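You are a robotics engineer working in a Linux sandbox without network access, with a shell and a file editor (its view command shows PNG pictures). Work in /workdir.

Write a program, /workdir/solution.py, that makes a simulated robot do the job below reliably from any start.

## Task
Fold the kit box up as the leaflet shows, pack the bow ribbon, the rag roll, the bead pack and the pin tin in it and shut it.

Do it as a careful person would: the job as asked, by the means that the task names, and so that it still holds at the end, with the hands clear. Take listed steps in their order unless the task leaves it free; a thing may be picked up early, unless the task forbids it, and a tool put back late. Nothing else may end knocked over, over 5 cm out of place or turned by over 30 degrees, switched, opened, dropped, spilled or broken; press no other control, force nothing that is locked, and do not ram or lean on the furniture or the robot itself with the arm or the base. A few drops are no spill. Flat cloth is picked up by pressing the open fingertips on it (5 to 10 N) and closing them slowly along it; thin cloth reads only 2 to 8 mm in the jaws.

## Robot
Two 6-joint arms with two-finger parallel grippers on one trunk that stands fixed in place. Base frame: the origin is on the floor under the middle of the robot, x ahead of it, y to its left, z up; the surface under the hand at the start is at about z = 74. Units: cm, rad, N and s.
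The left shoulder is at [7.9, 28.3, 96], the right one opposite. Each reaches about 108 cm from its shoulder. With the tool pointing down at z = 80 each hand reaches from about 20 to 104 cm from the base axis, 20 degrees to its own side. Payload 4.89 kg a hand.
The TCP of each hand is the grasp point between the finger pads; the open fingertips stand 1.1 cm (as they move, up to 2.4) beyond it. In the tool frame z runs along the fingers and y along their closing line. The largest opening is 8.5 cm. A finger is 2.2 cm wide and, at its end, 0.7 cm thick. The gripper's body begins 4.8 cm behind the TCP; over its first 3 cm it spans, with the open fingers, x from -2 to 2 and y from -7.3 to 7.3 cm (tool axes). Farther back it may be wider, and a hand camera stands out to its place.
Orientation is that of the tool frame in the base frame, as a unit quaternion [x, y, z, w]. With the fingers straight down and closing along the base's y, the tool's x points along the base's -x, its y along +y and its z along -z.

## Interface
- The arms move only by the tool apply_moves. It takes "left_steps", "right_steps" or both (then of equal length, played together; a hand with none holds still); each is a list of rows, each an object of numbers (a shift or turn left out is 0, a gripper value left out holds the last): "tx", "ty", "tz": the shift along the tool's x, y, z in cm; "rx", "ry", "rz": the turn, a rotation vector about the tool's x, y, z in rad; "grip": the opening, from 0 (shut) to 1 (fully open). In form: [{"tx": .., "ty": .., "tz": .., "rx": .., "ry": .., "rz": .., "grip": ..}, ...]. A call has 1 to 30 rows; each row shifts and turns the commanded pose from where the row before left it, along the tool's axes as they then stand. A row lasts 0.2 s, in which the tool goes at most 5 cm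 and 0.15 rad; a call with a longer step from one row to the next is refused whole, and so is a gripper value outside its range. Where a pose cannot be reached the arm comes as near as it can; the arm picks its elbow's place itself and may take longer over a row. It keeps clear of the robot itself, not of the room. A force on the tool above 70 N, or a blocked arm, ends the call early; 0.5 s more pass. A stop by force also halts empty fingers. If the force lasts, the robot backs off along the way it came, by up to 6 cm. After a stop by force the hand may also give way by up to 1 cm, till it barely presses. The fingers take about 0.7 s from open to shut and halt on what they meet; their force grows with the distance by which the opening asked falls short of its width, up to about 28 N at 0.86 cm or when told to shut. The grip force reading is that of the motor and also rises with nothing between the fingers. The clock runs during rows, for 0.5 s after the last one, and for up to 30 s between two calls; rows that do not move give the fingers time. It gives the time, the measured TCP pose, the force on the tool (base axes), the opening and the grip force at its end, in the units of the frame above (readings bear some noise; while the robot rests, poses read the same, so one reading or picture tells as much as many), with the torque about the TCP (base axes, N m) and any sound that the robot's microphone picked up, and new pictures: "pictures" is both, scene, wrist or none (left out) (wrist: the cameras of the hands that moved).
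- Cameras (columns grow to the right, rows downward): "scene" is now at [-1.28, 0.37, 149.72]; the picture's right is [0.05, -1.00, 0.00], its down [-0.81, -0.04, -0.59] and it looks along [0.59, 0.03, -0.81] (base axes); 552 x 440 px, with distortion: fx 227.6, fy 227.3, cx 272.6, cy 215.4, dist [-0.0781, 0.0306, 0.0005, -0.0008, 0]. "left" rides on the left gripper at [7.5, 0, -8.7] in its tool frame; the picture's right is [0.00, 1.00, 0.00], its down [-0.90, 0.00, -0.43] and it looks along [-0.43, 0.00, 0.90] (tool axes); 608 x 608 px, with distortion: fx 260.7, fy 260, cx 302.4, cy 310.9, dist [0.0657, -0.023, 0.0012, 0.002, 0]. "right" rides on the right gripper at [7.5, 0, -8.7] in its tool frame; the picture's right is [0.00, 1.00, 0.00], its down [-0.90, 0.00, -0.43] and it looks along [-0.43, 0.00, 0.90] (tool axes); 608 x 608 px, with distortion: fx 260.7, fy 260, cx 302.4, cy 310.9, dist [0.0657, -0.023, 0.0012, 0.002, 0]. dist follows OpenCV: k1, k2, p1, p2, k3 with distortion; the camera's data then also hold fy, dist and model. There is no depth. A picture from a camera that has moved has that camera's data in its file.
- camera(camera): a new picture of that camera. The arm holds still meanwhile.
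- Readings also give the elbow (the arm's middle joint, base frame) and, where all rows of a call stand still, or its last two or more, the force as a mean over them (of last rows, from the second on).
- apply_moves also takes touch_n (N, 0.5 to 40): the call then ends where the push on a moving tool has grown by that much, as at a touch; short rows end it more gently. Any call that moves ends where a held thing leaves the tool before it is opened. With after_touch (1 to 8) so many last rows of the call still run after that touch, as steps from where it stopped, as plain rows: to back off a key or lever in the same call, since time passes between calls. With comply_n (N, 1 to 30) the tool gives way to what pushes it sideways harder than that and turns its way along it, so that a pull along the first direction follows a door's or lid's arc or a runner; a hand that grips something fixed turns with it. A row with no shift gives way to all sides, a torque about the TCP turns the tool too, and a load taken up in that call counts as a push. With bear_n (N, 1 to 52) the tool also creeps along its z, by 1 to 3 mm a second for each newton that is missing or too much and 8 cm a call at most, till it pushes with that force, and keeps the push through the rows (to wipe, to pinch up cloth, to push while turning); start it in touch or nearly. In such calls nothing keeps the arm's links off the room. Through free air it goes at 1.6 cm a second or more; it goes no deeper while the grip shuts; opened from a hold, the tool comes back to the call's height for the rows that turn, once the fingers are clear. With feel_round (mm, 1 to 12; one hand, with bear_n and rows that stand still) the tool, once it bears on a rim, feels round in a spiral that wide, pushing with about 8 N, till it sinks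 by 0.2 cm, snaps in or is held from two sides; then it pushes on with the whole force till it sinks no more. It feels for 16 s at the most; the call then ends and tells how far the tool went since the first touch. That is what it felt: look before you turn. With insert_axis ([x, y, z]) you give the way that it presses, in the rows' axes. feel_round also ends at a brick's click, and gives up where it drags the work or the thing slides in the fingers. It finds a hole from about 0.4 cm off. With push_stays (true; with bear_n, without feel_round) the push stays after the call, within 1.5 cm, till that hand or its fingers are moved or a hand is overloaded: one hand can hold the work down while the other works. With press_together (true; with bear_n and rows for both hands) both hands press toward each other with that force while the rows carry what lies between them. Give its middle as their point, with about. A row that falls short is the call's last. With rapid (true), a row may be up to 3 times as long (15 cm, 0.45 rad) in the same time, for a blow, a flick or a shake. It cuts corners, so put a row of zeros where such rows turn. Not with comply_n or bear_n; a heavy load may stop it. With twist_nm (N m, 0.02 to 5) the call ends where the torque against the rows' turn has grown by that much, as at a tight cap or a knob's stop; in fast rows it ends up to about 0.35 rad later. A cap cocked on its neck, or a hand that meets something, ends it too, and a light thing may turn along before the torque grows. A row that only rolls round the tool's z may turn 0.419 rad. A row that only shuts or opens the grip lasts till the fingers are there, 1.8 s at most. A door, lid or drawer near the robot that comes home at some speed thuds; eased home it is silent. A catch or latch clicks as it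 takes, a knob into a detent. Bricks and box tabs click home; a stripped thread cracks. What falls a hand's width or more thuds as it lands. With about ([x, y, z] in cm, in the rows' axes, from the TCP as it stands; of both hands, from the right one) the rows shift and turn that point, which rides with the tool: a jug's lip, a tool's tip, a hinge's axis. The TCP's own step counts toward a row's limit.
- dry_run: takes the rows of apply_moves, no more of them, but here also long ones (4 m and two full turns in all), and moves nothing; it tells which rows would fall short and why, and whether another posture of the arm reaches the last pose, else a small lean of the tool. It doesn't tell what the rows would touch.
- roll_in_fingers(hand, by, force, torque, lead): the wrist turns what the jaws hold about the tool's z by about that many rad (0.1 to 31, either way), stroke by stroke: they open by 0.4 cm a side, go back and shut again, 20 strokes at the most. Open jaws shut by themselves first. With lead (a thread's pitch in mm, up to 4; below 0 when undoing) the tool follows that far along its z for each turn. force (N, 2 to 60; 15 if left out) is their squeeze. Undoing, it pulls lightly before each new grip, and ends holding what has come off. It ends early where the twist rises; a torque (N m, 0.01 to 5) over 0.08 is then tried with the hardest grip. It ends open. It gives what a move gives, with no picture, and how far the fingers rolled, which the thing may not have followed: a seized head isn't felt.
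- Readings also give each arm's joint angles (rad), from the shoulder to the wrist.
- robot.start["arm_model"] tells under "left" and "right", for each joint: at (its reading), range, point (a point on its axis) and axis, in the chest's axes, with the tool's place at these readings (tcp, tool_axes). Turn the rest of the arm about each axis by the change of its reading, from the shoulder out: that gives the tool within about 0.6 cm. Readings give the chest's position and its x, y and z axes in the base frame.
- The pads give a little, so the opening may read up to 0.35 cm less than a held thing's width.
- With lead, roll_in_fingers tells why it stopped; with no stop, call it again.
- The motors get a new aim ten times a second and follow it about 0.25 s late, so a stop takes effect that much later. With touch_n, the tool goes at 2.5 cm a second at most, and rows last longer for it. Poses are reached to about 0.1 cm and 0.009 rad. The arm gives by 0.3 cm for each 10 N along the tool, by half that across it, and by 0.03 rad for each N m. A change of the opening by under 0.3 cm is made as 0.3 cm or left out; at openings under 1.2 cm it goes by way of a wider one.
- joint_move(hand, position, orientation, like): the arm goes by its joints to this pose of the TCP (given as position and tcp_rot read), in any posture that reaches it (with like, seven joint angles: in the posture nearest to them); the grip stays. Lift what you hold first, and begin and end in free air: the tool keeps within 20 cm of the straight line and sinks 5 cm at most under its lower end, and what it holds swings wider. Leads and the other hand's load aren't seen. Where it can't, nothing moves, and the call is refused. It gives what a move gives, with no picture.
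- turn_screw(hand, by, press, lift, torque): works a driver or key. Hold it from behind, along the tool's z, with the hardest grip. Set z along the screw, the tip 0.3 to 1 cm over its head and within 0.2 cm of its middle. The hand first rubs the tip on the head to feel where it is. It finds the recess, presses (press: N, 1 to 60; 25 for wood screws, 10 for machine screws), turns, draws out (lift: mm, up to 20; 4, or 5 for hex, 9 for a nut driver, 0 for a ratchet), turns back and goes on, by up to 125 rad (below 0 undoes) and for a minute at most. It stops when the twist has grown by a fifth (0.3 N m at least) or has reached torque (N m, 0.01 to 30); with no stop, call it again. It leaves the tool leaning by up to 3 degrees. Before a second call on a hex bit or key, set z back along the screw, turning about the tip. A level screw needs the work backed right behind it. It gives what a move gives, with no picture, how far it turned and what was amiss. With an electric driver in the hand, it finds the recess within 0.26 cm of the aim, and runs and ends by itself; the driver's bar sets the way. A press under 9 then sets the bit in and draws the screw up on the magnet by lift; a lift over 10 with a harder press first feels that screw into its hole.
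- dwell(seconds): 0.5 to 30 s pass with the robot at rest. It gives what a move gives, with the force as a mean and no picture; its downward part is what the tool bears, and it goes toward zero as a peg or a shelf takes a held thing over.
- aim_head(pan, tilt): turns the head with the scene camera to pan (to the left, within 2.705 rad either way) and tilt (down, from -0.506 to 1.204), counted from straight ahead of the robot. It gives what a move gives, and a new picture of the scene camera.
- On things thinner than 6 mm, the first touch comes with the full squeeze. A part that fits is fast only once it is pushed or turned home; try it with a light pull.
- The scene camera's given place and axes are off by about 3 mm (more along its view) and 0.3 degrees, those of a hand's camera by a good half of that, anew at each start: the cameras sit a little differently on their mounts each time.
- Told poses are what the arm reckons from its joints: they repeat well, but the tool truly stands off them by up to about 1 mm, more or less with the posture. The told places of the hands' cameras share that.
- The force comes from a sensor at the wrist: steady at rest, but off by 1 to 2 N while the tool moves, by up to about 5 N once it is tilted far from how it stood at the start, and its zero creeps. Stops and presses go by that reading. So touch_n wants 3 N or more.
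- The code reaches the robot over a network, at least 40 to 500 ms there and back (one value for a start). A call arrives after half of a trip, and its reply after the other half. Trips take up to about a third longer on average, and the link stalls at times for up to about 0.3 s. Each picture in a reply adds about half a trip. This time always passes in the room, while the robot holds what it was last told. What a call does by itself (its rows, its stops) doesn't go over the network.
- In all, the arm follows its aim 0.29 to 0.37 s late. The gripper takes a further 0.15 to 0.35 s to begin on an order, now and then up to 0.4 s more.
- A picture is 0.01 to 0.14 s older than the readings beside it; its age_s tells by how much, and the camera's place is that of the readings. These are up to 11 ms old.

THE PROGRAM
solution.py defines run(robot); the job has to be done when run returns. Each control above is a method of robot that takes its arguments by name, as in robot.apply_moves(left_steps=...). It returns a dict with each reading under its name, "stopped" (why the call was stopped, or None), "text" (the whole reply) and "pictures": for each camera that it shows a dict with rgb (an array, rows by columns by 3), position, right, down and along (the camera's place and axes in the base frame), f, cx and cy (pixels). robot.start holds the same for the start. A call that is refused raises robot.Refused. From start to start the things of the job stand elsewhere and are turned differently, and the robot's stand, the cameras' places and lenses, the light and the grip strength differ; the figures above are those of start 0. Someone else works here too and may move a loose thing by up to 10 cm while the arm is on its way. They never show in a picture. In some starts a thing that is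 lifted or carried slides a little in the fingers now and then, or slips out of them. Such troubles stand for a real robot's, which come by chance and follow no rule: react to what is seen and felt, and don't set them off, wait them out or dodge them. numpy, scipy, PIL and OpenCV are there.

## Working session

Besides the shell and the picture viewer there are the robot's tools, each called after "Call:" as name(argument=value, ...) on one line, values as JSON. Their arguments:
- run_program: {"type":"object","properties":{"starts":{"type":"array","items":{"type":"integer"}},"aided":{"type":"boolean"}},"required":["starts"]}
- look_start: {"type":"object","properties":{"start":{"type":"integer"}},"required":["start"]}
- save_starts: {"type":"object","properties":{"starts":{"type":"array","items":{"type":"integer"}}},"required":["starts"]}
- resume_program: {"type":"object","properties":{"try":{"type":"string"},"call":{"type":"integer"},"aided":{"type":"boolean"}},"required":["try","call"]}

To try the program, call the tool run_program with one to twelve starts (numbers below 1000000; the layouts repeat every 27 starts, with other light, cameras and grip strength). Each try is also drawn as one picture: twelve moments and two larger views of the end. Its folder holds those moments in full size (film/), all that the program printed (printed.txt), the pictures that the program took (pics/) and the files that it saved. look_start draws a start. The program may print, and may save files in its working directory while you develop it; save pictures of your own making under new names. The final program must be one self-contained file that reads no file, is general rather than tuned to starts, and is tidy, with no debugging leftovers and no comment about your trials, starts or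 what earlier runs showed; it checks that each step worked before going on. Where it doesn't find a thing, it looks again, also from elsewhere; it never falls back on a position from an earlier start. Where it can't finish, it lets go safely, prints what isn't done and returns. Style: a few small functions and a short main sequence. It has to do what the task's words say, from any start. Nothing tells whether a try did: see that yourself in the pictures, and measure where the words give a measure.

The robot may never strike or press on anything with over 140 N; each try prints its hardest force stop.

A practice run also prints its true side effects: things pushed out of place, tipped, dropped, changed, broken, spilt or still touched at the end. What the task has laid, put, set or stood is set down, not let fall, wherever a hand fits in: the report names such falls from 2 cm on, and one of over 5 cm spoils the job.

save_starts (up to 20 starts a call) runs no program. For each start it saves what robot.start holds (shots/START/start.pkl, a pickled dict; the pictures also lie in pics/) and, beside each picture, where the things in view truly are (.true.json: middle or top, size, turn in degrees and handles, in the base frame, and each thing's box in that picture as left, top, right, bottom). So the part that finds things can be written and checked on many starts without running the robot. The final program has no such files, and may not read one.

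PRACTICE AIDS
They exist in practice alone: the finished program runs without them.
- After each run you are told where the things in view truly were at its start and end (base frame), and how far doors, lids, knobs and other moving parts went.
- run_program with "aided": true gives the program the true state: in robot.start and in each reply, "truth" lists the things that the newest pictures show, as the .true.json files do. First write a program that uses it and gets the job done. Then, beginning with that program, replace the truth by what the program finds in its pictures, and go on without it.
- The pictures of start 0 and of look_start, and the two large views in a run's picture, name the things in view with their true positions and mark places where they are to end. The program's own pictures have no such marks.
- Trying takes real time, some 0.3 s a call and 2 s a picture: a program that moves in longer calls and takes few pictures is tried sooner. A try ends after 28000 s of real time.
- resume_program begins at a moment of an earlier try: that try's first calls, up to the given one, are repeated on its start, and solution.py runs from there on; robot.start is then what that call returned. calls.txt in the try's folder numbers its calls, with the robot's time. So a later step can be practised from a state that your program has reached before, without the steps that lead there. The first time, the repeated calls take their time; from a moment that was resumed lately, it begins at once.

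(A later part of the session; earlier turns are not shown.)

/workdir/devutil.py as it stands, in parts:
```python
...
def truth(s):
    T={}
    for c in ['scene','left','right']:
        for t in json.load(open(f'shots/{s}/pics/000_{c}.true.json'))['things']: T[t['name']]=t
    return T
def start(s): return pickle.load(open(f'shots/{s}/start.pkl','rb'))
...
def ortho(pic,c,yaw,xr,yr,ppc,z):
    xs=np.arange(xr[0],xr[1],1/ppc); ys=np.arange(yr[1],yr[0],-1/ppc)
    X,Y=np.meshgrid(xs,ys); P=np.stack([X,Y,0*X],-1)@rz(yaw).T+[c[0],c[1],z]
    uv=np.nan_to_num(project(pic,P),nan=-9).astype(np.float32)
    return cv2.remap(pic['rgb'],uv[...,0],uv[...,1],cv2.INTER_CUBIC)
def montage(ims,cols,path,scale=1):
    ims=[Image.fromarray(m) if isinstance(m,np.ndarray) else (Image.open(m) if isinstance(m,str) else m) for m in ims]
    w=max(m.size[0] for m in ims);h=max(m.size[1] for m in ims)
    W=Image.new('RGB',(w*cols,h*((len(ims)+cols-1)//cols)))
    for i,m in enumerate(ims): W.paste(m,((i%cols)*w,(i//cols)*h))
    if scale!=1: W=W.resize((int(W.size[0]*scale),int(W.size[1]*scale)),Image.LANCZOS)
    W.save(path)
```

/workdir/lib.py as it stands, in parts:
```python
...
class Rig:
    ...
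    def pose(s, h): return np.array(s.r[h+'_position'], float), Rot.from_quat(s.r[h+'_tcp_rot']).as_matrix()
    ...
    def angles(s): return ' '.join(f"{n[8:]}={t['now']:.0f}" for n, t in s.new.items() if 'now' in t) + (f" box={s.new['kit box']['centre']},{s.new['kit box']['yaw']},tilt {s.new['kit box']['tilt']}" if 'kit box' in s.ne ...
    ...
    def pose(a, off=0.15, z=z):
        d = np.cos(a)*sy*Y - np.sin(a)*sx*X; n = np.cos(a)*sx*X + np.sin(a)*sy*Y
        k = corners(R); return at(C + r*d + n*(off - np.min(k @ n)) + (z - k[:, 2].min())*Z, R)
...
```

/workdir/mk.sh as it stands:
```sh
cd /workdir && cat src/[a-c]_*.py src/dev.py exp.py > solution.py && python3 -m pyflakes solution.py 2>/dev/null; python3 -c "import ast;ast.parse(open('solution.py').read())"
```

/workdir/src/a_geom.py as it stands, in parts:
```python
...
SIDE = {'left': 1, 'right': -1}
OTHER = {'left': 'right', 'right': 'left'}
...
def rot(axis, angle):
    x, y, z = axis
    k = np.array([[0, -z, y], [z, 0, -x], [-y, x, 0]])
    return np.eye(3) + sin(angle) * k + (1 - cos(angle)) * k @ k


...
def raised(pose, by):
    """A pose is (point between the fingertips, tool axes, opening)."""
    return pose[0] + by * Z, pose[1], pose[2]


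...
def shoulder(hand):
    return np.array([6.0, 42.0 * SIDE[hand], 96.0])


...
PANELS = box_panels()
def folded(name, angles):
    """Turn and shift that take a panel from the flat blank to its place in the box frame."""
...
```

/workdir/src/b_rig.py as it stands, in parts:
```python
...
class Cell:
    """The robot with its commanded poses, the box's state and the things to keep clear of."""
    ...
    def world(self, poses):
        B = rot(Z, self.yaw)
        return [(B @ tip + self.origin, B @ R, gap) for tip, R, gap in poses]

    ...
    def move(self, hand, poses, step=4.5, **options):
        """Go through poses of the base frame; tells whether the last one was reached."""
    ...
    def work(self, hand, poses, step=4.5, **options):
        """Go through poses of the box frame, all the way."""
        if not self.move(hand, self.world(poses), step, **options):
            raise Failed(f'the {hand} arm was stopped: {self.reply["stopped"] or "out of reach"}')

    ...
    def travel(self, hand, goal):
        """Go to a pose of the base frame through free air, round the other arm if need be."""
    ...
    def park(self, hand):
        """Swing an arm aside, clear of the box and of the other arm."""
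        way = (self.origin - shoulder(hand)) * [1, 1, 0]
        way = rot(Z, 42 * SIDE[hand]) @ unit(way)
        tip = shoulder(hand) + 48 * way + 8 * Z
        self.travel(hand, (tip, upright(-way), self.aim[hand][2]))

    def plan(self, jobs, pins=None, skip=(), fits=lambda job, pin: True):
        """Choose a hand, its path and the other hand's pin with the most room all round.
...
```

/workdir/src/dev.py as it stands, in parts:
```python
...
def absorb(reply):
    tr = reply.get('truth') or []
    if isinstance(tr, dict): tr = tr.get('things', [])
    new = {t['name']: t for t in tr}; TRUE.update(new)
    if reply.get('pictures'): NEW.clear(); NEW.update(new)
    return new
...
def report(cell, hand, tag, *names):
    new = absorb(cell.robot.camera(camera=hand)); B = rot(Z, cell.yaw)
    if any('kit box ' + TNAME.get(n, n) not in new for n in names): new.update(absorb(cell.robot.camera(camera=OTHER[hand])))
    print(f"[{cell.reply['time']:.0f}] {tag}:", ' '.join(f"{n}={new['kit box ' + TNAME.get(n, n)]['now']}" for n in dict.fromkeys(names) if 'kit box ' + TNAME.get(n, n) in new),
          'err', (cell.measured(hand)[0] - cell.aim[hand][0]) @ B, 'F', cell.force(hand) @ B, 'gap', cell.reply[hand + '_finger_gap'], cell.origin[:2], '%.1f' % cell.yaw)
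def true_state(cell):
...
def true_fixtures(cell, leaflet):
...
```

```bash
cd /workdir; cat old_c_fold.py; cat devutil.py; ls runs | tail -5; ls runs/031*
```

```text
# ---------------------------------------------------------------- folding

def pin_options(spots, gaps=(8.0,)):
    """Open fingertips on the card, leaning about their closing line with the camera on top."""
    options = []
    for (x, y), way, lean, gap in itertools.product(spots, range(0, 360, 30), (10, 25, 38), gaps):
        R = rot(np.cross(Z, heading(way)), lean) @ upright(-heading(way))
        pose = np.array([x, y, 0.3 + 1.1 * sin(lean)]) - 1.1 * cos(lean) * heading(way), R, gap
        options.append((lean / 100 + (8 - gap) / 10, [pose, raised(pose, 7)], np.array([x, y, 0]), way, lean))
    return options


def press(cell, hand, pose, force=40):
    """Pin the card; the push stays while the other hand works."""
    cell.travel(hand, cell.world([raised(pose, 7)])[0])
    cell.work(hand, [raised(pose, 1.5), raised(pose, 0.05)], step=2)
    down = [float(v) for v in pose[1].T @ -Z]
    cell.move(hand, [cell.aim[hand]] * 8, bear_n=force, push_stays=True, insert_axis=down)


def release(cell, hand, by=7):
    cell.move(hand, [raised(cell.aim[hand], 1.5), raised(cell.aim[hand], by)], step=2)


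def pusher(u, camera, sideways, outward=0.0):
    """Axes of shut fingers that push against u with their narrow side."""
    return rot(np.cross(Z, u), outward) @ rot(u, -sideways) @ upright(camera * u)


def leading(point, R, u, normal=np.zeros(3)):
    """Shut fingers with their low leading corner at point and no corner beyond the face there."""
    corners = tip_corners(R)
    reach = corners @ (u + Z)
    corner = corners[reach < reach.min() + 0.02].mean(0)
    return point - corner + normal * max(0, ((corner - corners) @ normal).max()), R, 0.0


def sweep(crease, u, length, depth, angles, camera, sideways, outward, bite=0.25):
    """Poses that push a panel to these angles, the fingertips depth beyond its edge."""
    poses = []
    for angle in angles:
        along, normal = cos(angle) * u + sin(angle) * Z, sin(angle) * u - cos(angle) * Z
        lean = outward * np.clip((angle - 30) / 60, 0, 1)
        R = pusher(u, camera, sideways, lean)
        if angle + lean < 90:
            edge = crease + length * along + 0.15 * normal - np.interp(angle, [30, 70], [bite, 0.3 * bite]) * u
            poses.append(leading(edge + depth * R[:, 2] / cos(sideways) * 0 - depth * (cos(lean) * Z + sin(lean) * u), R, u))
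        else:
            poses.append(leading(crease + (length - depth - 0.1) * along + 0.1 * normal, R, u, normal))
    return poses


def lift_edge(cell, hand, crease, u, length, R, top, push):
    """Push the fingers against a flat panel's edge and carry it up by friction; tells whether it came along."""
    def at(r, z):
        return leading(crease * [1, 1, 0] + r * u + z * Z, R, u)

    def pushing():
        return (cell.force(hand) - idle) @ rot(Z, cell.yaw) @ u
    cell.work(hand, [at(length + 0.8, 1.5), at(length + 0.8, 0.1)] + [at(length + 0.8, 0.1)] * 2, step=2)
    idle, bite = cell.force(hand), 0.2
    for _ in range(6):
        cell.work(hand, [at(length - bite, -0.25)] * 2, step=0.4)
        if pushing() > push - 2:
            break
        bite += min(0.45, (push - pushing()) / 30)
    f0 = pushing()
    cell.work(hand, [at(length * cos(a) + 0.15 * sin(a) - bite, length * sin(a) - 0.25) for a in np.linspace(0, top, 13)])
    held = pushing() > 2.5
    print('   lift bite %.2f f %.1f -> %.1f' % (bite, f0, pushing()))
    cell.work(hand, [at(length + 0.8, length * sin(top))])
    return held


def fold_up(cell, name, length, over, spots, places):
    """Fold a wall, wing or flap past upright, to over degrees."""
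    _, middle, u, _ = PANELS[name]
    across = np.cross(Z, u)
    jobs = []
    for t, camera, sideways, outward in itertools.product(places, (1, -1), (-28, -14, 0, 14, 28), (0, 15, 30)):
        style = camera, sideways, outward
        path = sweep(middle + t * across, u, length + 0.3, 0.3, (0, 60), *style) + sweep(middle + t * across, u, length, 0.9, (110, over), *style)
        jobs.append((abs(sideways) / 60 + abs(t) / 20 + (30 - outward) / 150, path + [raised(path[0], 7), raised(path[1], 6)], middle + t * across, style))
    family = [n for n in PANELS if name in (n, PANELS[n][0])]
    flat, cell.angles[name] = cell.angles[name], 150
    hand, (_, path, crease, style), (_, (hold, _), *_) = cell.plan(
        jobs, pin_options(spots), family, lambda job, pin: abs((job[2] - pin[2]) @ across) <= 4.5)
    cell.angles[name] = flat
    cell.park(hand)
    press(cell, OTHER[hand], hold)
    cell.travel(hand, cell.world([path[-2]])[0])
    for push in (16, 20, 23):
        if lift_edge(cell, hand, crease, u, length, pusher(u, *style[:2]), 36, push):
            break
    report(cell, hand, 'lifted', name)
    path = sweep(crease, u, length, 0.9, np.linspace(12, over, 26), *style)
    cell.work(hand, [(path[0][0] + 0.9 * u, *path[0][1:]), path[0]], step=0.8)
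    cell.work(hand, path)
    report(cell, hand, 'over', name, *family)
    cell.work(hand, sweep(crease, u, length, 0.9, np.linspace(over, 70, 10), *style))
    cell.angles[name] = 90
    release(cell, hand)
    report(cell, hand, 'rest', name, *family)
    release(cell, OTHER[hand])
    cell.park(OTHER[hand])


def ear_path(name, angles, turns, R, spin, height=1.0, off=0.15):
    """Shut fingers on the outside of an ear; with spin they turn with it."""
    _, crease, way, _ = PANELS[name]
    corner = np.array([10.15 * np.sign(crease[0]), crease[1], 0])
    out = np.sign(crease[0]) * X
    shaft = np.array([[a * x, b * y, z] for x, y, z in ((1.1, 0.5, 0), (1.1, 1.2, -0.8), (1.1, 1.2, -3.8))
                      for a in (1, -1) for b in (1, -1)])
    poses = []
    for turn in turns:
        about = rot(np.cross(out, way), turn)
        axes = about @ R if spin else R
        points = shaft @ axes.T
        lift = height - points[:, 2].min()
        normal = about @ out
        poses.append((corner + 4.3 * about @ way + normal * (off - (points @ normal).min()) + lift * Z, axes, 0.0))
    return poses


def fold_ear(cell, name, over, spots):
    _, crease, way, _ = PANELS[name]
    out, start = np.sign(crease[0]) * X, cell.angles[name]
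    styles = [(0.0, pusher(out, camera, 0, 8), True) for camera in (1, -1)]
    styles += [(0.3 + lean / 30, rot(np.cross(Z, heading(a)), lean) @ upright(heading(b)), False)
               for lean in (0, 12) for a in range(0, 360 if lean else 1, 45) for b in range(0, 360, 90)]
    jobs = []
    for cost, R, spin in styles[SPIN]:
        path = ear_path(name, cell.angles, np.linspace(start - 12, over, 7), R, spin)
        jobs.append((cost, path + [raised(path[0], 7), raised(path[3], 7)], R, spin))
    cell.angles[name] = 120
    hand, (_, path, R, spin), (_, (hold, _), *_) = cell.plan(jobs, pin_options(spots, (8.0, 5.0)), [name, PANELS[name][0]])
    cell.angles[name] = start
    cell.park(hand)
    press(cell, OTHER[hand], hold, 25)
    cell.travel(hand, cell.world([path[-2]])[0])
    cell.work(hand, path[:1], step=2)
    cell.work(hand, ear_path(name, cell.angles, np.linspace(start - 12, over, 29), R, spin))
    report(cell, hand, 'over', name, PANELS[name][0])
    cell.work(hand, ear_path(name, cell.angles, np.linspace(over, 60, 14), R, spin))
    cell.angles[name] = 88
    release(cell, hand)
    report(cell, hand, 'rest', name, PANELS[name][0])
    release(cell, OTHER[hand])
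    cell.park(OTHER[hand])
import json,pickle,numpy as np,cv2
from PIL import Image
def truth(s):
    T={}
    for c in ['scene','left','right']:
        for t in json.load(open(f'shots/{s}/pics/000_{c}.true.json'))['things']: T[t['name']]=t
    return T
def start(s): return pickle.load(open(f'shots/{s}/start.pkl','rb'))
def loadpic(path):
    d=json.load(open(path+'.json')); d={k:(np.array(v,float) if isinstance(v,list) else v) for k,v in d.items()}
    d['rgb']=np.array(Image.open(path+'.png').convert('RGB')); return d
def project(pic,P):
    d=np.asarray(P,float)-pic['position']; z=d@pic['along']; zz=np.where(z>0.1,z,np.nan)
    x=d@pic['right']/zz; y=d@pic['down']/zz
    k1,k2,p1,p2,k3=pic['dist']; r2=x*x+y*y; g=1+k1*r2+k2*r2*r2+k3*r2**3
    g=np.where(r2<2.6,g,np.nan)
    return np.stack([pic['f']*(x*g+2*p1*x*y+p2*(r2+2*x*x))+pic['cx'],pic['fy']*(y*g+p1*(r2+2*y*y)+2*p2*x*y)+pic['cy']],-1)
def rz(a): return np.array([[np.cos(a),-np.sin(a),0],[np.sin(a),np.cos(a),0],[0,0,1]])
def ortho(pic,c,yaw,xr,yr,ppc,z):
    xs=np.arange(xr[0],xr[1],1/ppc); ys=np.arange(yr[1],yr[0],-1/ppc)
    X,Y=np.meshgrid(xs,ys); P=np.stack([X,Y,0*X],-1)@rz(yaw).T+[c[0],c[1],z]
    uv=np.nan_to_num(project(pic,P),nan=-9).astype(np.float32)
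    return cv2.remap(pic['rgb'],uv[...,0],uv[...,1],cv2.INTER_CUBIC)
def montage(ims,cols,path,scale=1):
    ims=[Image.fromarray(m) if isinstance(m,np.ndarray) else (Image.open(m) if isinstance(m,str) else m) for m in ims]
    w=max(m.size[0] for m in ims);h=max(m.size[1] for m in ims)
    W=Image.new('RGB',(w*cols,h*((len(ims)+cols-1)//cols)))
    for i,m in enumerate(ims): W.paste(m,((i%cols)*w,(i//cols)*h))
    if scale!=1: W=W.resize((int(W.size[0]*scale),int(W.size[1]*scale)),Image.LANCZOS)
    W.save(path)
027_start14
028_start14
029_start14
030_start14
031_start14
calls.txt
film
film.png
pics
printed.txt
solution.py
```

View /workdir/start0/pics/000_scene.png

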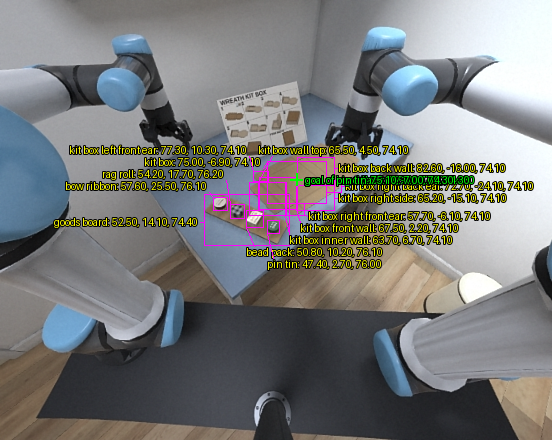

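View /workdir/runs/031_start14/film.png

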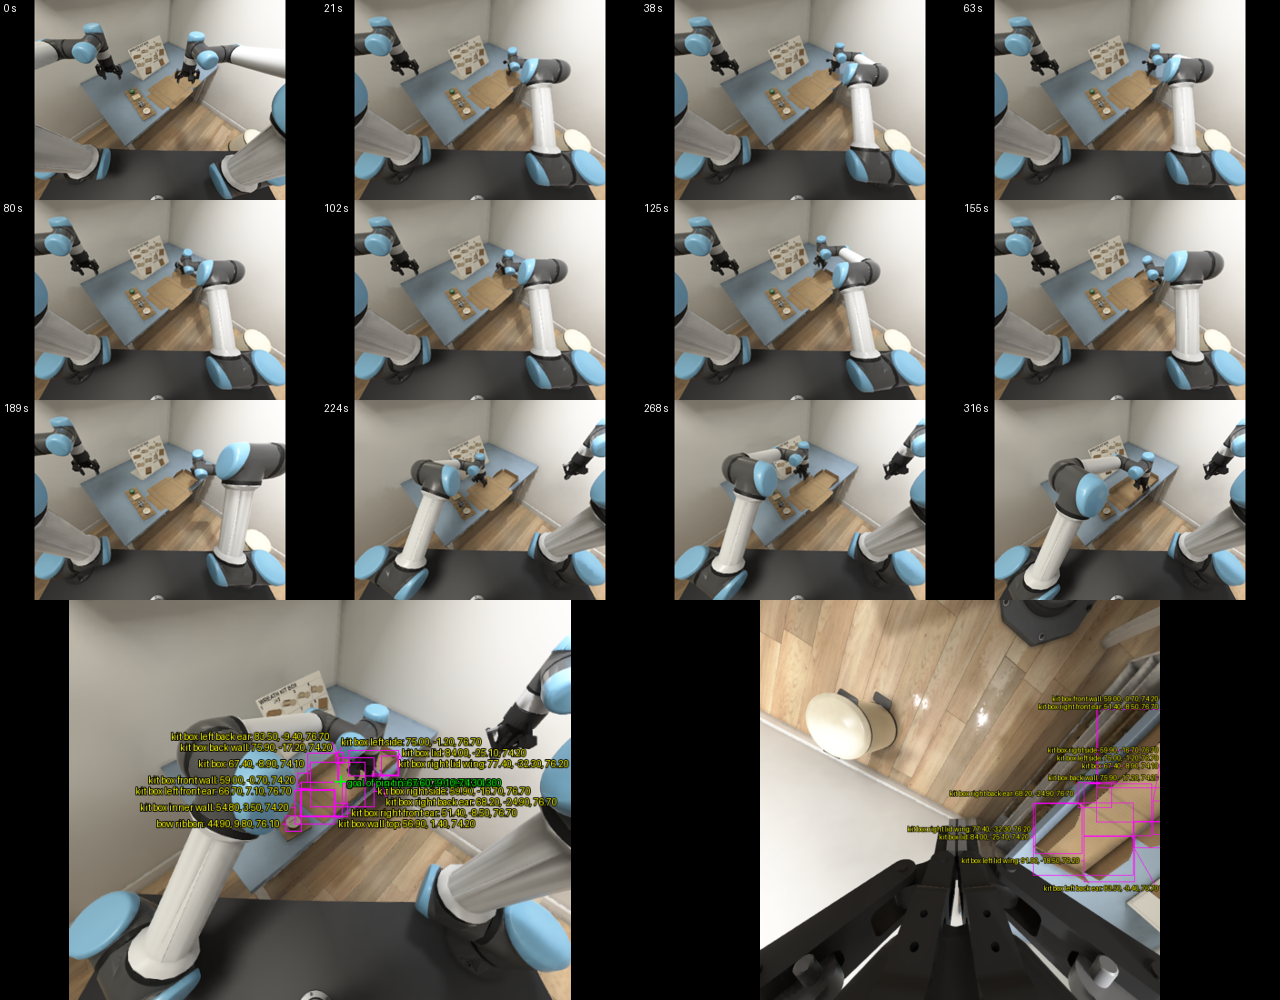

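```bash
cd /workdir; cat runs/031*/printed.txt | cut -c1-170; tail -5 runs/031*/calls.txt; python3 - <<'E'
import json
t=json.load(open('shots/14/pics/000_scene.true.json'))
for x in t['things']: print(x)
print({k:v for k,v in t.items() if k!='things'})
E
```

```text
   plan right room 1.1
[21] stroke: flap=33.8 err [-0.12  0.13  0.94] F [ 1.18  2.52 14.9 ] gap 6.93 [69.3  -9.59] -133.9
[24]      rest: flap=13.0 err [-0.07 -0.01  0.06] F [-0.14  0.14  0.1 ] gap 8.51 [69.3  -9.59] -133.9
[32] stroke: flap=48.4 err [-0.14  0.24  0.96] F [ 1.44  4.71 15.6 ] gap 6.51 [69.2 -9.5] -133.8
[35]      rest: flap=22.7 err [-0.05  0.02  0.01] F [0.5 0.2 0. ] gap 8.47 [69.2 -9.5] -133.8
[45] scooped f 14.7: flap=86.3 err [-0.05 -0.08  0.36] F [ 2.53 -0.9   6.6 ] gap 0.35 [68.93 -9.21] -133.9
[49] tilted: flap=144.4 err [-0.03  0.08  0.13] F [2.48 0.16 1.4 ] gap 0.33 [68.93 -9.21] -133.9
[55]      rest: flap=78.1 err [0.02 0.04 0.03] F [0.21 0.07 0.  ] gap 4.0 [68.93 -9.21] -133.9
[63] toppled: flap=172.0 err [-0.1  -0.01  0.11] F [-0.05  0.92  2.7 ] gap 0.0 [68.94 -9.17] -133.9
[67]      rest: flap=93.7 err [-0.06  0.05  0.03] F [ 0.29  0.14 -0.6 ] gap 0.0 [68.94 -9.17] -133.9
   plan right room 1.1
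[80] stroke: left wing=32.4 err [-0.15  0.01  0.9 ] F [-2.48 -0.45 12.4 ] gap 6.93 [68.33 -8.59] -133.8
[84]      rest: left wing=12.4 err [-0.07  0.01  0.08] F [0.21 0.07 0.  ] gap 8.51 [68.33 -8.59] -133.8
[91] stroke: left wing=47.7 err [-0.17  0.03  0.95] F [-3.81  0.62 13.8 ] gap 6.6 [68.23 -8.62] -134.1
[94]      rest: left wing=21.8 err [-0.09  0.    0.03] F [0.5  0.49 0.  ] gap 8.47 [68.23 -8.62] -134.1
[102] stroke: left wing=59.0 err [-0.22  0.03  0.93] F [-5.73  0.26 13.2 ] gap 6.12 [68.18 -8.7 ] -134.5
[105]      rest: left wing=29.5 err [-0.06 -0.02  0.08] F [ 0.57  0.28 -0.4 ] gap 8.47 [68.18 -8.7 ] -134.5
[115] scooped f 11.7: left wing=88.3 err [-0.06  0.01  0.28] F [-1.06 -1.06  3.9 ] gap 0.33 [67.8  -8.92] -135.0
[120] tilted: left wing=144.1 err [-0.01  0.01  0.08] F [-0.35  1.06  1.6 ] gap 0.33 [67.8  -8.92] -135.0
[125]      rest: left wing=77.8 err [-0.05  0.    0.05] F [ 0.49 -0.07 -0.3 ] gap 4.0 [67.8  -8.92] -135.0
[133] toppled: left wing=166.0 err [-0.03  0.09  0.24] F [2.12 0.55 4.  ] gap 0.0 [67.8  -9.05] -134.7
[137]      rest: left wing=91.1 err [-0.01 -0.    0.06] F [ 0.57  0.14 -0.4 ] gap 0.0 [67.8  -9.05] -134.7
   plan right room 0.9
[155] stroke: right wing=38.4 err [-0.2   0.12  0.88] F [ 6.12  1.22 16.2 ] gap 6.93 [67.47 -9.12] -136.5
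[158]      rest: right wing=15.5 err [-0.06 -0.04  0.07] F [0.55 0.72 0.2 ] gap 8.51 [67.47 -9.12] -136.5
[166] stroke: right wing=57.4 err [-0.16  0.1   0.87] F [ 5.3   0.04 16.2 ] gap 6.45 [67.64 -8.87] -136.2
[169]      rest: right wing=28.5 err [-0.06  0.04  0.06] F [0.99 0.02 0.  ] gap 8.51 [67.64 -8.87] -136.2
[179] scooped f 5.1: right wing=87.3 err [-0.05  0.01  0.21] F [3.04 0.25 5.  ] gap 0.35 [67.7  -8.69] -135.6
[183] tilted: right wing=143.2 err [-0.02 -0.02  0.01] F [2.33 0.1  1.6 ] gap 0.35 [67.7  -8.69] -135.6
[188]      rest: right wing=77.2 err [-0.02 -0.01  0.04] F [ 1.13  0.44 -0.4 ] gap 4.0 [67.7  -8.69] -135.6
[196] toppled: right wing=166.2 err [-0.05 -0.    0.22] F [-0.85 -0.29  4.  ] gap 0.0 [67.65 -8.68] -135.5
[200]      rest: right wing=91.1 err [ 0.01 -0.08  0.01] F [0.35 0.07 0.1 ] gap 0.0 [67.65 -8.68] -135.5
   plan left room 1.4
[219] stroke: left side=28.5 err [-0.01  0.13  0.86] F [-3.33 -0.33 13.6 ] gap 7.04 [67.7  -8.56] -134.7
[222]      rest: left side=9.4 err [ 0.02 -0.03  0.05] F [ 0.07 -0.21 -0.6 ] gap 8.51 [67.7  -8.56] -134.7
[230] stroke: left side=38.5 err [-0.1   0.13  0.88] F [-5.23 -0.24 13.6 ] gap 6.89 [67.6  -8.67] -134.5
[232]      rest: left side=16.2 err [ 0.02 -0.03  0.13] F [-0.   -0.14 -0.7 ] gap 8.51 [67.6  -8.67] -134.5
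[240] stroke: left side=46.2 err [-0.13  0.14  0.88] F [-5.24 -0.37 14.1 ] gap 6.71 [67.49 -8.88] -134.4
[243]      rest: left side=21.7 err [0.01 0.03 0.07] F [ 0.36  0.21 -0.7 ] gap 8.51 [67.49 -8.88] -134.4
[256] scooped f 13.1: left side=84.7 err [-0.04  0.03  0.31] F [-0.34  1.07  4.1 ] gap 0.44 [67.31 -9.12] -134.2
[260] tilted: left side=139.0 err [0.   0.05 0.4 ] F [-2.68  0.46  7.3 ] gap 0.48 [67.31 -9.12] -134.2
[266]      rest: left side=75.5 err [0.02 0.02 0.1 ] F [-0.28  0.15 -1.1 ] gap 4.0 [67.31 -9.12] -134.2
   plan left room 1.4
[278] stroke: right side=31.8 err [-0.05  0.14  0.84] F [ 0.78 -0.08 10.9 ] gap 7.08 [67.18 -9.18] -134.3
[281]      rest: right side=11.8 err [-0.01  0.01  0.18] F [ 0.    0.14 -1.  ] gap 8.47 [67.18 -9.18] -134.3
[289] stroke: right side=43.3 err [0.03 0.14 0.77] F [ 1.85  0.68 10.2 ] gap 6.84 [67.25 -9.18] -134.3
[292]      rest: right side=19.8 err [ 0.01 -0.03  0.2 ] F [ 0.35 -0.08 -1.  ] gap 8.51 [67.25 -9.18] -134.3
[306] scooped f 14.7: right side=86.7 err [0.03 0.01 0.34] F [ 0.2  -0.92  4.9 ] gap 0.35 [67.42 -9.04] -134.5
[310] tilted: right side=139.6 err [0.08 0.06 0.39] F [ 2.1  -3.13  4.6 ] gap 0.44 [67.42 -9.04] -134.5
[316]      rest: right side=75.6 err [0.03 0.05 0.14] F [ 0.28  0.14 -1.2 ] gap 4.0 [67.42 -9.04] -134.5
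121 306.6 s camera
122 310.4 s apply_moves
123 310.8 s camera
124 315.5 s apply_moves
125 316.0 s camera
{'name': 'kit box', 'centre': [69.3, -9.6, 74.1], 'size': [20.3, 18.3, 0.3], 'yaw': -134.0, 'tilt': 0, 'foot_top_z': [74.0, 74.3], 'box': [267, 176, 333, 225]}
{'name': 'bow ribbon', 'centre': [44.9, 9.8, 76.1], 'size': [5.4, 5.4, 2.5], 'yaw': -54.0, 'tilt': 0, 'foot_top_z': [74.9, 77.4], 'box': [238, 237, 255, 254]}
{'name': 'kit box inside', 'top': [69.4, -9.7, 74.3], 'size': [17.6, 14.6], 'yaw': -134.0}
{'name': 'rag roll', 'centre': [51.8, 14.8, 76.2], 'size': [5.2, 5.2, 2.6], 'yaw': -54.0, 'tilt': 0, 'foot_top_z': [74.9, 77.5], 'box': [227, 221, 242, 237]}
{'name': 'bead pack', 'centre': [58.5, 19.6, 76.1], 'size': [6.0, 4.4, 2.4], 'yaw': -54.0, 'tilt': 0, 'foot_top_z': [74.9, 77.3], 'box': [214, 206, 234, 224]}
{'name': 'pin tin', 'centre': [65.2, 24.4, 76.0], 'size': [5.0, 5.0, 2.2], 'yaw': -54.0, 'tilt': 0, 'foot_top_z': [74.9, 77.1], 'box': [207, 195, 221, 208]}
{'name': 'kit box right front ear', 'centre': [52.0, -10.7, 74.1], 'handles': [[50.6, -8.8, 74.1]], 'moves': 'turns', 'axis': [0.69, 0.72, 0.0], 'pivot': [54.0, -12.7, 74.1], 'now': -0.0, 'shut_open': [90.0, 0.0], 'box': [294, 225, 315, 240]}
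{'name': 'kit box right side', 'centre': [60.4, -18.8, 74.1], 'moves': 'turns', 'axis': [-0.72, 0.69, 0.0], 'pivot': [62.3, -16.9, 74.1], 'now': -0.0, 'shut_open': [90.0, 0.0], 'box': [304, 200, 343, 233]}
{'name': 'kit box front wall', 'centre': [60.8, -1.4, 74.1], 'moves': 'turns', 'axis': [0.69, 0.72, 0.0], 'pivot': [62.7, -3.2, 74.1], 'now': -0.0, 'shut_open': [90.0, 0.0], 'box': [256, 196, 304, 233]}
{'name': 'kit box wall top', 'centre': [58.6, 0.7, 74.1], 'moves': 'turns', 'axis': [0.69, 0.72, 0.0], 'pivot': [58.9, 0.4, 74.1], 'now': -0.0, 'shut_open': [90.0, 0.0], 'box': [256, 204, 293, 233]}
{'name': 'kit box right back ear', 'centre': [68.9, -26.9, 74.1], 'handles': [[70.8, -28.2, 74.1]], 'moves': 'turns', 'axis': [-0.69, -0.72, 0.0], 'pivot': [66.7, -25.0, 74.1], 'now': 0.0, 'shut_open': [90.0, 0.0], 'box': [333, 193, 349, 207]}
{'name': 'goods board', 'centre': [55.1, 17.1, 74.4], 'size': [11.0, 34.0, 0.9], 'yaw': -54.0, 'tilt': 0, 'foot_top_z': [74.0, 74.9], 'box': [198, 191, 267, 266]}
{'name': 'kit box inner wall', 'centre': [56.5, 2.7, 74.1], 'handles': [[55.2, 4.0, 74.1]], 'moves': 'turns', 'axis': [0.69, 0.72, 0.0], 'pivot': [58.4, 0.9, 74.1], 'now': -0.0, 'shut_open': [90.0, 0.0], 'box': [247, 205, 292, 242]}
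{'name': 'kit box back wall', 'centre': [77.8, -17.8, 74.1], 'moves': 'turns', 'axis': [-0.69, -0.72, 0.0], 'pivot': [75.9, -15.9, 74.1], 'now': -0.0, 'shut_open': [90.0, 0.0], 'box': [296, 170, 340, 200]}
{'name': 'kit box left front ear', 'centre': [69.7, 7.8, 74.1], 'handles': [[67.3, 8.6, 74.1]], 'moves': 'turns', 'axis': [0.69, 0.72, 0.0], 'pivot': [71.9, 5.8, 74.1], 'now': -0.0, 'shut_open': [90.0, 0.0], 'box': [249, 190, 267, 204]}
{'name': 'kit box left side', 'centre': [78.2, -0.3, 74.1], 'moves': 'turns', 'axis': [0.72, -0.69, 0.0], 'pivot': [76.3, -2.3, 74.1], 'now': 0.0, 'shut_open': [90.0, 0.0], 'box': [258, 170, 295, 197]}
{'time_s': 0.0}
```

```bash
cd /workdir; ls pics | head; ls runs/001*/pics | head -20; ls runs/031*/pics | tail -8; cat runs/031*/calls.txt | awk 'NR%6==0' | head -30
```

```text
148_left.json
148_left.png
153_left.json
153_left.png
155_left.json
155_left.png
157_left.json
157_left.png
6 21.0 s apply_moves
12 32.3 s camera
18 49.4 s apply_moves
24 63.3 s camera
30 80.4 s apply_moves
36 91.2 s camera
42 104.9 s apply_moves
48 120.0 s camera
54 137.0 s apply_moves
60 155.0 s apply_moves
66 166.2 s camera
72 182.9 s apply_moves
78 196.8 s camera
84 218.7 s apply_moves
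90 229.9 s camera
96 243.3 s apply_moves
102 260.5 s apply_moves
108 272.8 s apply_moves
114 289.1 s apply_moves
120 306.2 s apply_movesls: cannot access 'runs/001*/pics': No such file or directory
```

```bash
cd /workdir; ls runs | head -5; ls runs/031*/pics | head -60 | tr '\n' ' '; cat runs/031*/calls.txt | head -30
```

```text
003_start6
004_start14
005_start1
006_start1
007_start1
000_left.json 000_left.png 000_right.json 000_right.png 000_scene.json 000_scene.png 010_right.json 010_right.png 012_right.json 012_right.png 017_right.json 017_right.png 019_right.json 019_right.png 024_right.json 024_right.png 026_right.json 026_right.png 029_right.json 029_right.png 033_right.json 033_right.png 035_right.json 035_right.png 043_right.json 043_right.png 045_right.json 045_right.png 049_right.json 049_right.png 052_right.json 052_right.png 056_right.json 056_right.png 058_right.json 058_right.png 063_right.json 063_right.png 065_right.json 065_right.png 068_right.json 068_right.png 072_right.json 072_right.png 074_right.json 074_right.png 082_right.json 082_right.png 084_right.json 084_right.png 088_right.json 088_right.png 090_right.json 090_right.png 094_right.json 094_right.png 096_right.json 096_right.png 098_right.json 098_right.png 1 1.9 s apply_moves
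2 5.5 s apply_moves
3 6.9 s apply_moves
4 13.5 s apply_moves
5 15.8 s apply_moves
6 21.0 s apply_moves
7 21.4 s camera
8 23.9 s apply_moves
9 24.4 s camera
10 26.7 s apply_moves
11 31.9 s apply_moves
12 32.3 s camera
13 34.9 s apply_moves
14 35.3 s camera
15 37.5 s apply_moves
16 45.2 s apply_moves
17 45.7 s camera
18 49.4 s apply_moves
19 49.9 s camera
20 54.6 s apply_moves
21 55.0 s camera
22 57.5 s apply_moves
23 62.9 s apply_moves
24 63.3 s camera
25 66.6 s apply_moves
26 67.0 s camera
27 68.8 s apply_moves
28 73.1 s apply_moves
29 75.3 s apply_moves
30 80.4 s apply_moves
```

View /workdir/runs/031_start14/pics/157_left.png

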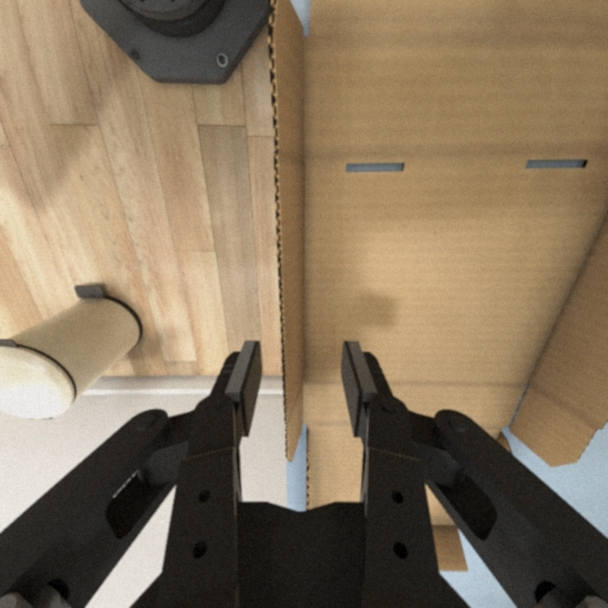

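```bash
cd /workdir; cat > t3.py <<'E'
import numpy as np, cv2
from devutil import *
exec(open('src/a_geom.py').read())
ims=[]
for s in range(27):
    T=truth(s); st=start(s); pic=st['pictures']['scene']
    ppc=2.2; xr=(-10,135); yr=(-115,55)
    im=ortho(pic,(0,0),0,xr,yr,ppc,74).copy()
    def px(p): return (int((p[0]-xr[0])*ppc),int((yr[1]-p[1])*ppc))
    b=T['kit box']; B=rot(Z,b['yaw'])
    for n,(pa,c,w,o) in PANELS.items():
        cv2.polylines(im,[np.array([px(p) for p in o@B.T+b['centre']])],True,(255,255,0),1)
    if 'goods board' in T:
        g=T['goods board']; o=np.array([[-5.5,-17,0],[5.5,-17,0],[5.5,17,0],[-5.5,17,0]])@rot(Z,g['yaw']).T+g['centre']
        cv2.polylines(im,[np.array([px(p) for p in o])],True,(255,0,0),1)
    for h in SIDE:
        cv2.circle(im,px(shoulder(h)),int(91*ppc),(0,255,0),1); cv2.circle(im,px(shoulder(h)),int(25*ppc),(0,255,0),1)
    cv2.putText(im,str(s),(3,14),0,0.5,(255,255,255),1)
    ims.append(im)
f2=[1,4,5,6,7,9,11,16,18,20,21,23,24,25,26]
montage([ims[s] for s in f2],5,'m1.png'); montage([ims[s] for s in range(27) if s not in f2],4,'m2.png')
E
python3 t3.py
```

```text
(no output)
```

View /workdir/m1.png

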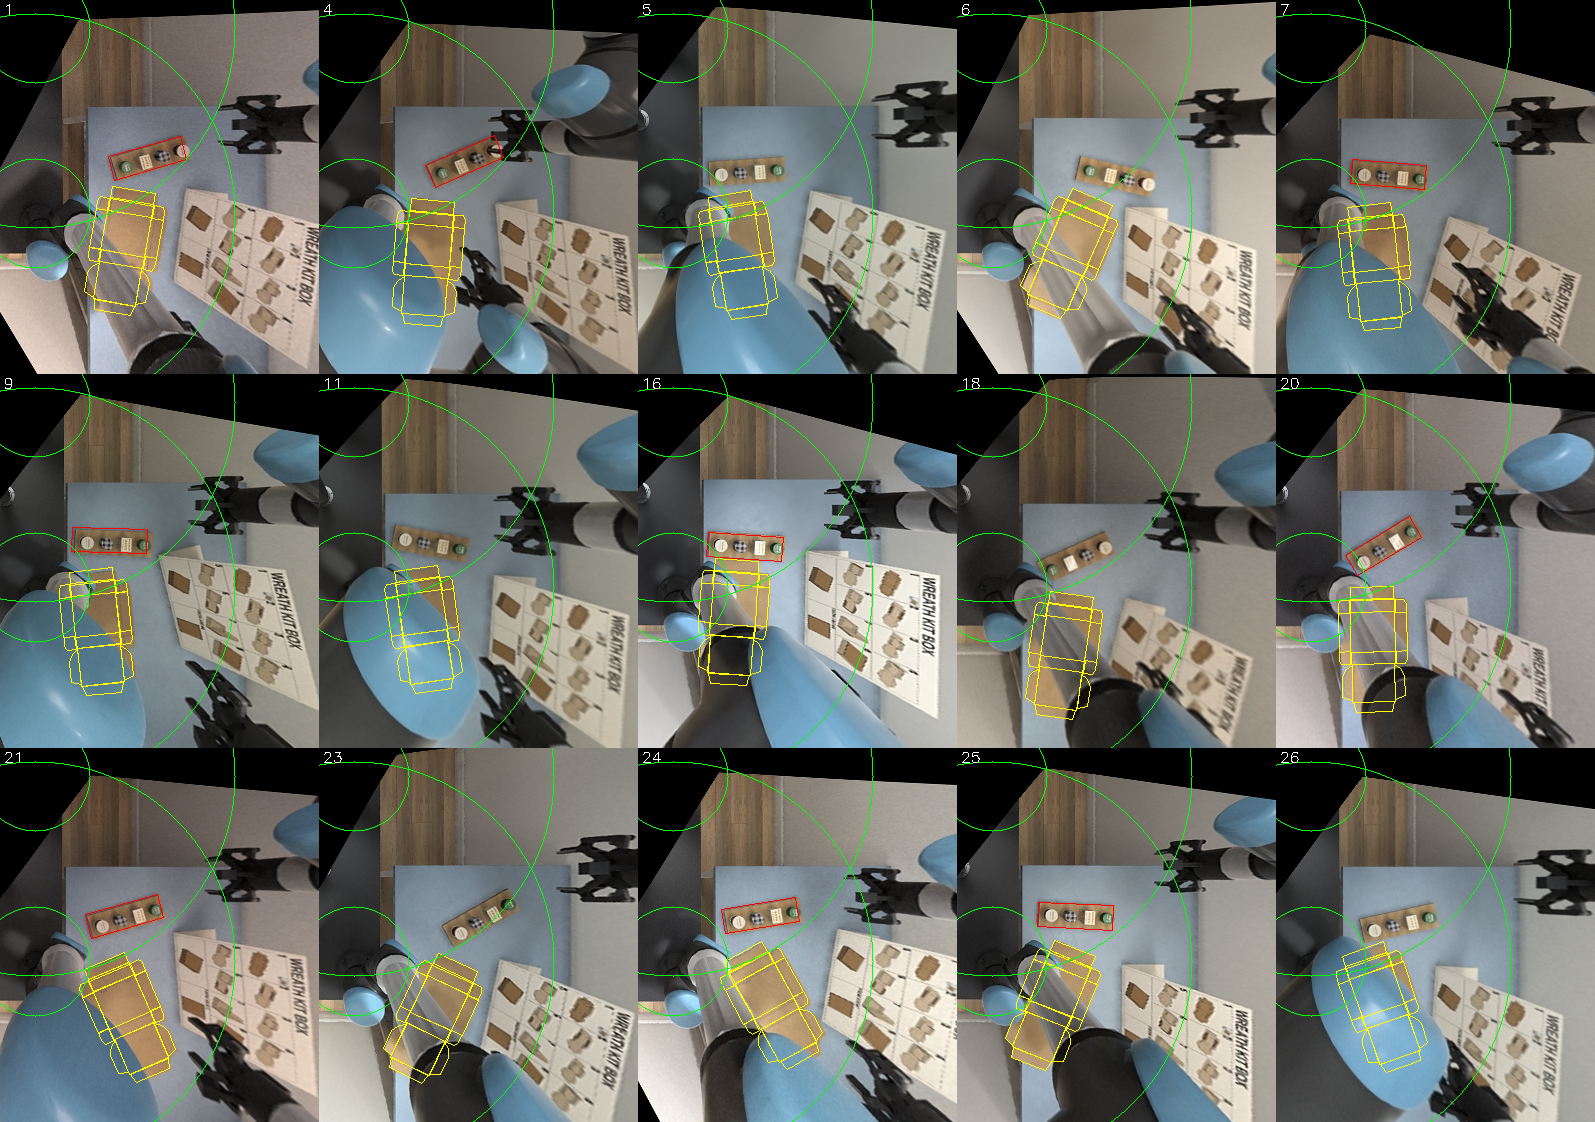

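View /workdir/m2.png

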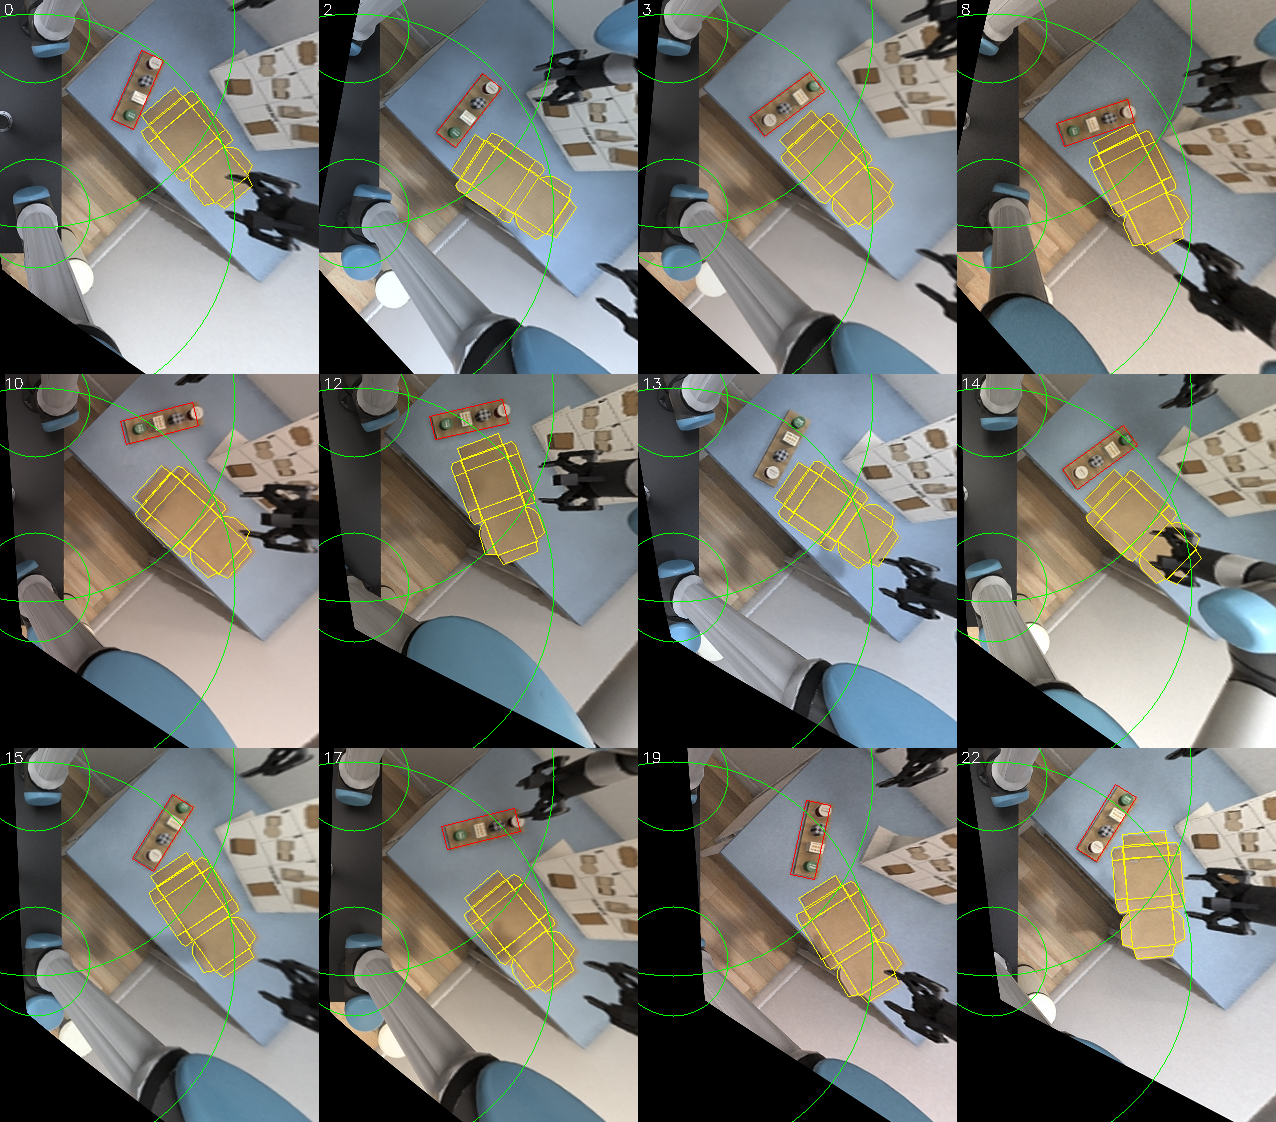

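```bash
cd /workdir; cat > exp.py <<'E'
def turned(pose, point, axis, angle):
    R = rot(axis, angle)
    return point + R @ (pose[0] - point), R @ pose[1], pose[2]

def ear_grip(name, angles, turn, camera, gap, back=0.0):
    parent, crease, way, _ = PANELS[name]
    out = np.sign(crease[0]) * X
    R, t = folded(name, {**angles, name: turn})
    point = np.array([12.75 * out[0], crease[1], 0.15]) + 4.6 * way + back * out
    x = camera * way
    return R @ point + t, R @ np.column_stack([x, np.cross(-out, x), -out]), gap

def fold_ear(cell, name, over, pitch):
    start = cell.angles[name]
    jobs = []
    for camera in (1, -1):
        path = [ear_grip(name, cell.angles, a, camera, 0.0) for a in np.linspace(start, over, 8)]
        jobs.append((0, [ear_grip(name, cell.angles, start, camera, 3.0, 7)] + path, camera))
    hand, (_, path, camera), _ = cell.plan(jobs, skip=[name, PANELS[name][0]])
    cell.park(OTHER[hand])
    cell.travel(hand, cell.world(path[:1])[0])
    cell.work(hand, [ear_grip(name, cell.angles, start, camera, 3.0)] + [ear_grip(name, cell.angles, start, camera, 0.0)] * 5, step=2)
    report(cell, hand, 'grip', name, PANELS[name][0]); true_state2(cell)
    corner = PANELS[name][1] * [0, 1, 0] + 10.15 * np.sign(PANELS[name][1][0]) * X
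    def at(a):
        return raised(turned(ear_grip(name, cell.angles, a, camera, 0.0), corner, X, pitch * np.sign(corner[1])), 0.1 + 0.1 * pitch)
    for a0, a1 in ((start, 75), (75, over)):
        cell.move(hand, [at(a) for a in np.linspace(a0, a1, 12)])
        report(cell, hand, 'roll', name, PANELS[name][0]); true_state2(cell)
    cell.move(hand, [at(a) for a in np.linspace(over, 85, 9)] + [ear_grip(name, cell.angles, 85, camera, 3.0)] * 4 + [ear_grip(name, cell.angles, 85, camera, 3.0, 7)])
    report(cell, hand, '   rest', name, PANELS[name][0]); true_state(cell); print('   now', cell.origin, cell.yaw)

def true_state2(cell):
    import copy
    c = copy.copy(cell); c.angles = dict(cell.angles); true_state(c); print('      at', c.origin[:2], '%.1f' % c.yaw, 'T', cell.reply['left_wrist_torque'], cell.reply['right_wrist_torque'])

def run(robot):
    cell = Cell(robot); absorb(robot.start); absorb(robot.camera(camera='scene')); true_state(cell); true_fixtures(cell, (103.5, 10.9, -40))
    print(cell.origin, cell.yaw, cell.angles)
    for name, pitch in (('right front ear', 0), ('left front ear', 1.5), ('right back ear', 0), ('left back ear', 1.5)):
        try: fold_ear(cell, name, 150, pitch)
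        except Failed as e: print(e)
E
sh mk.sh
```

```text
(no output)
```

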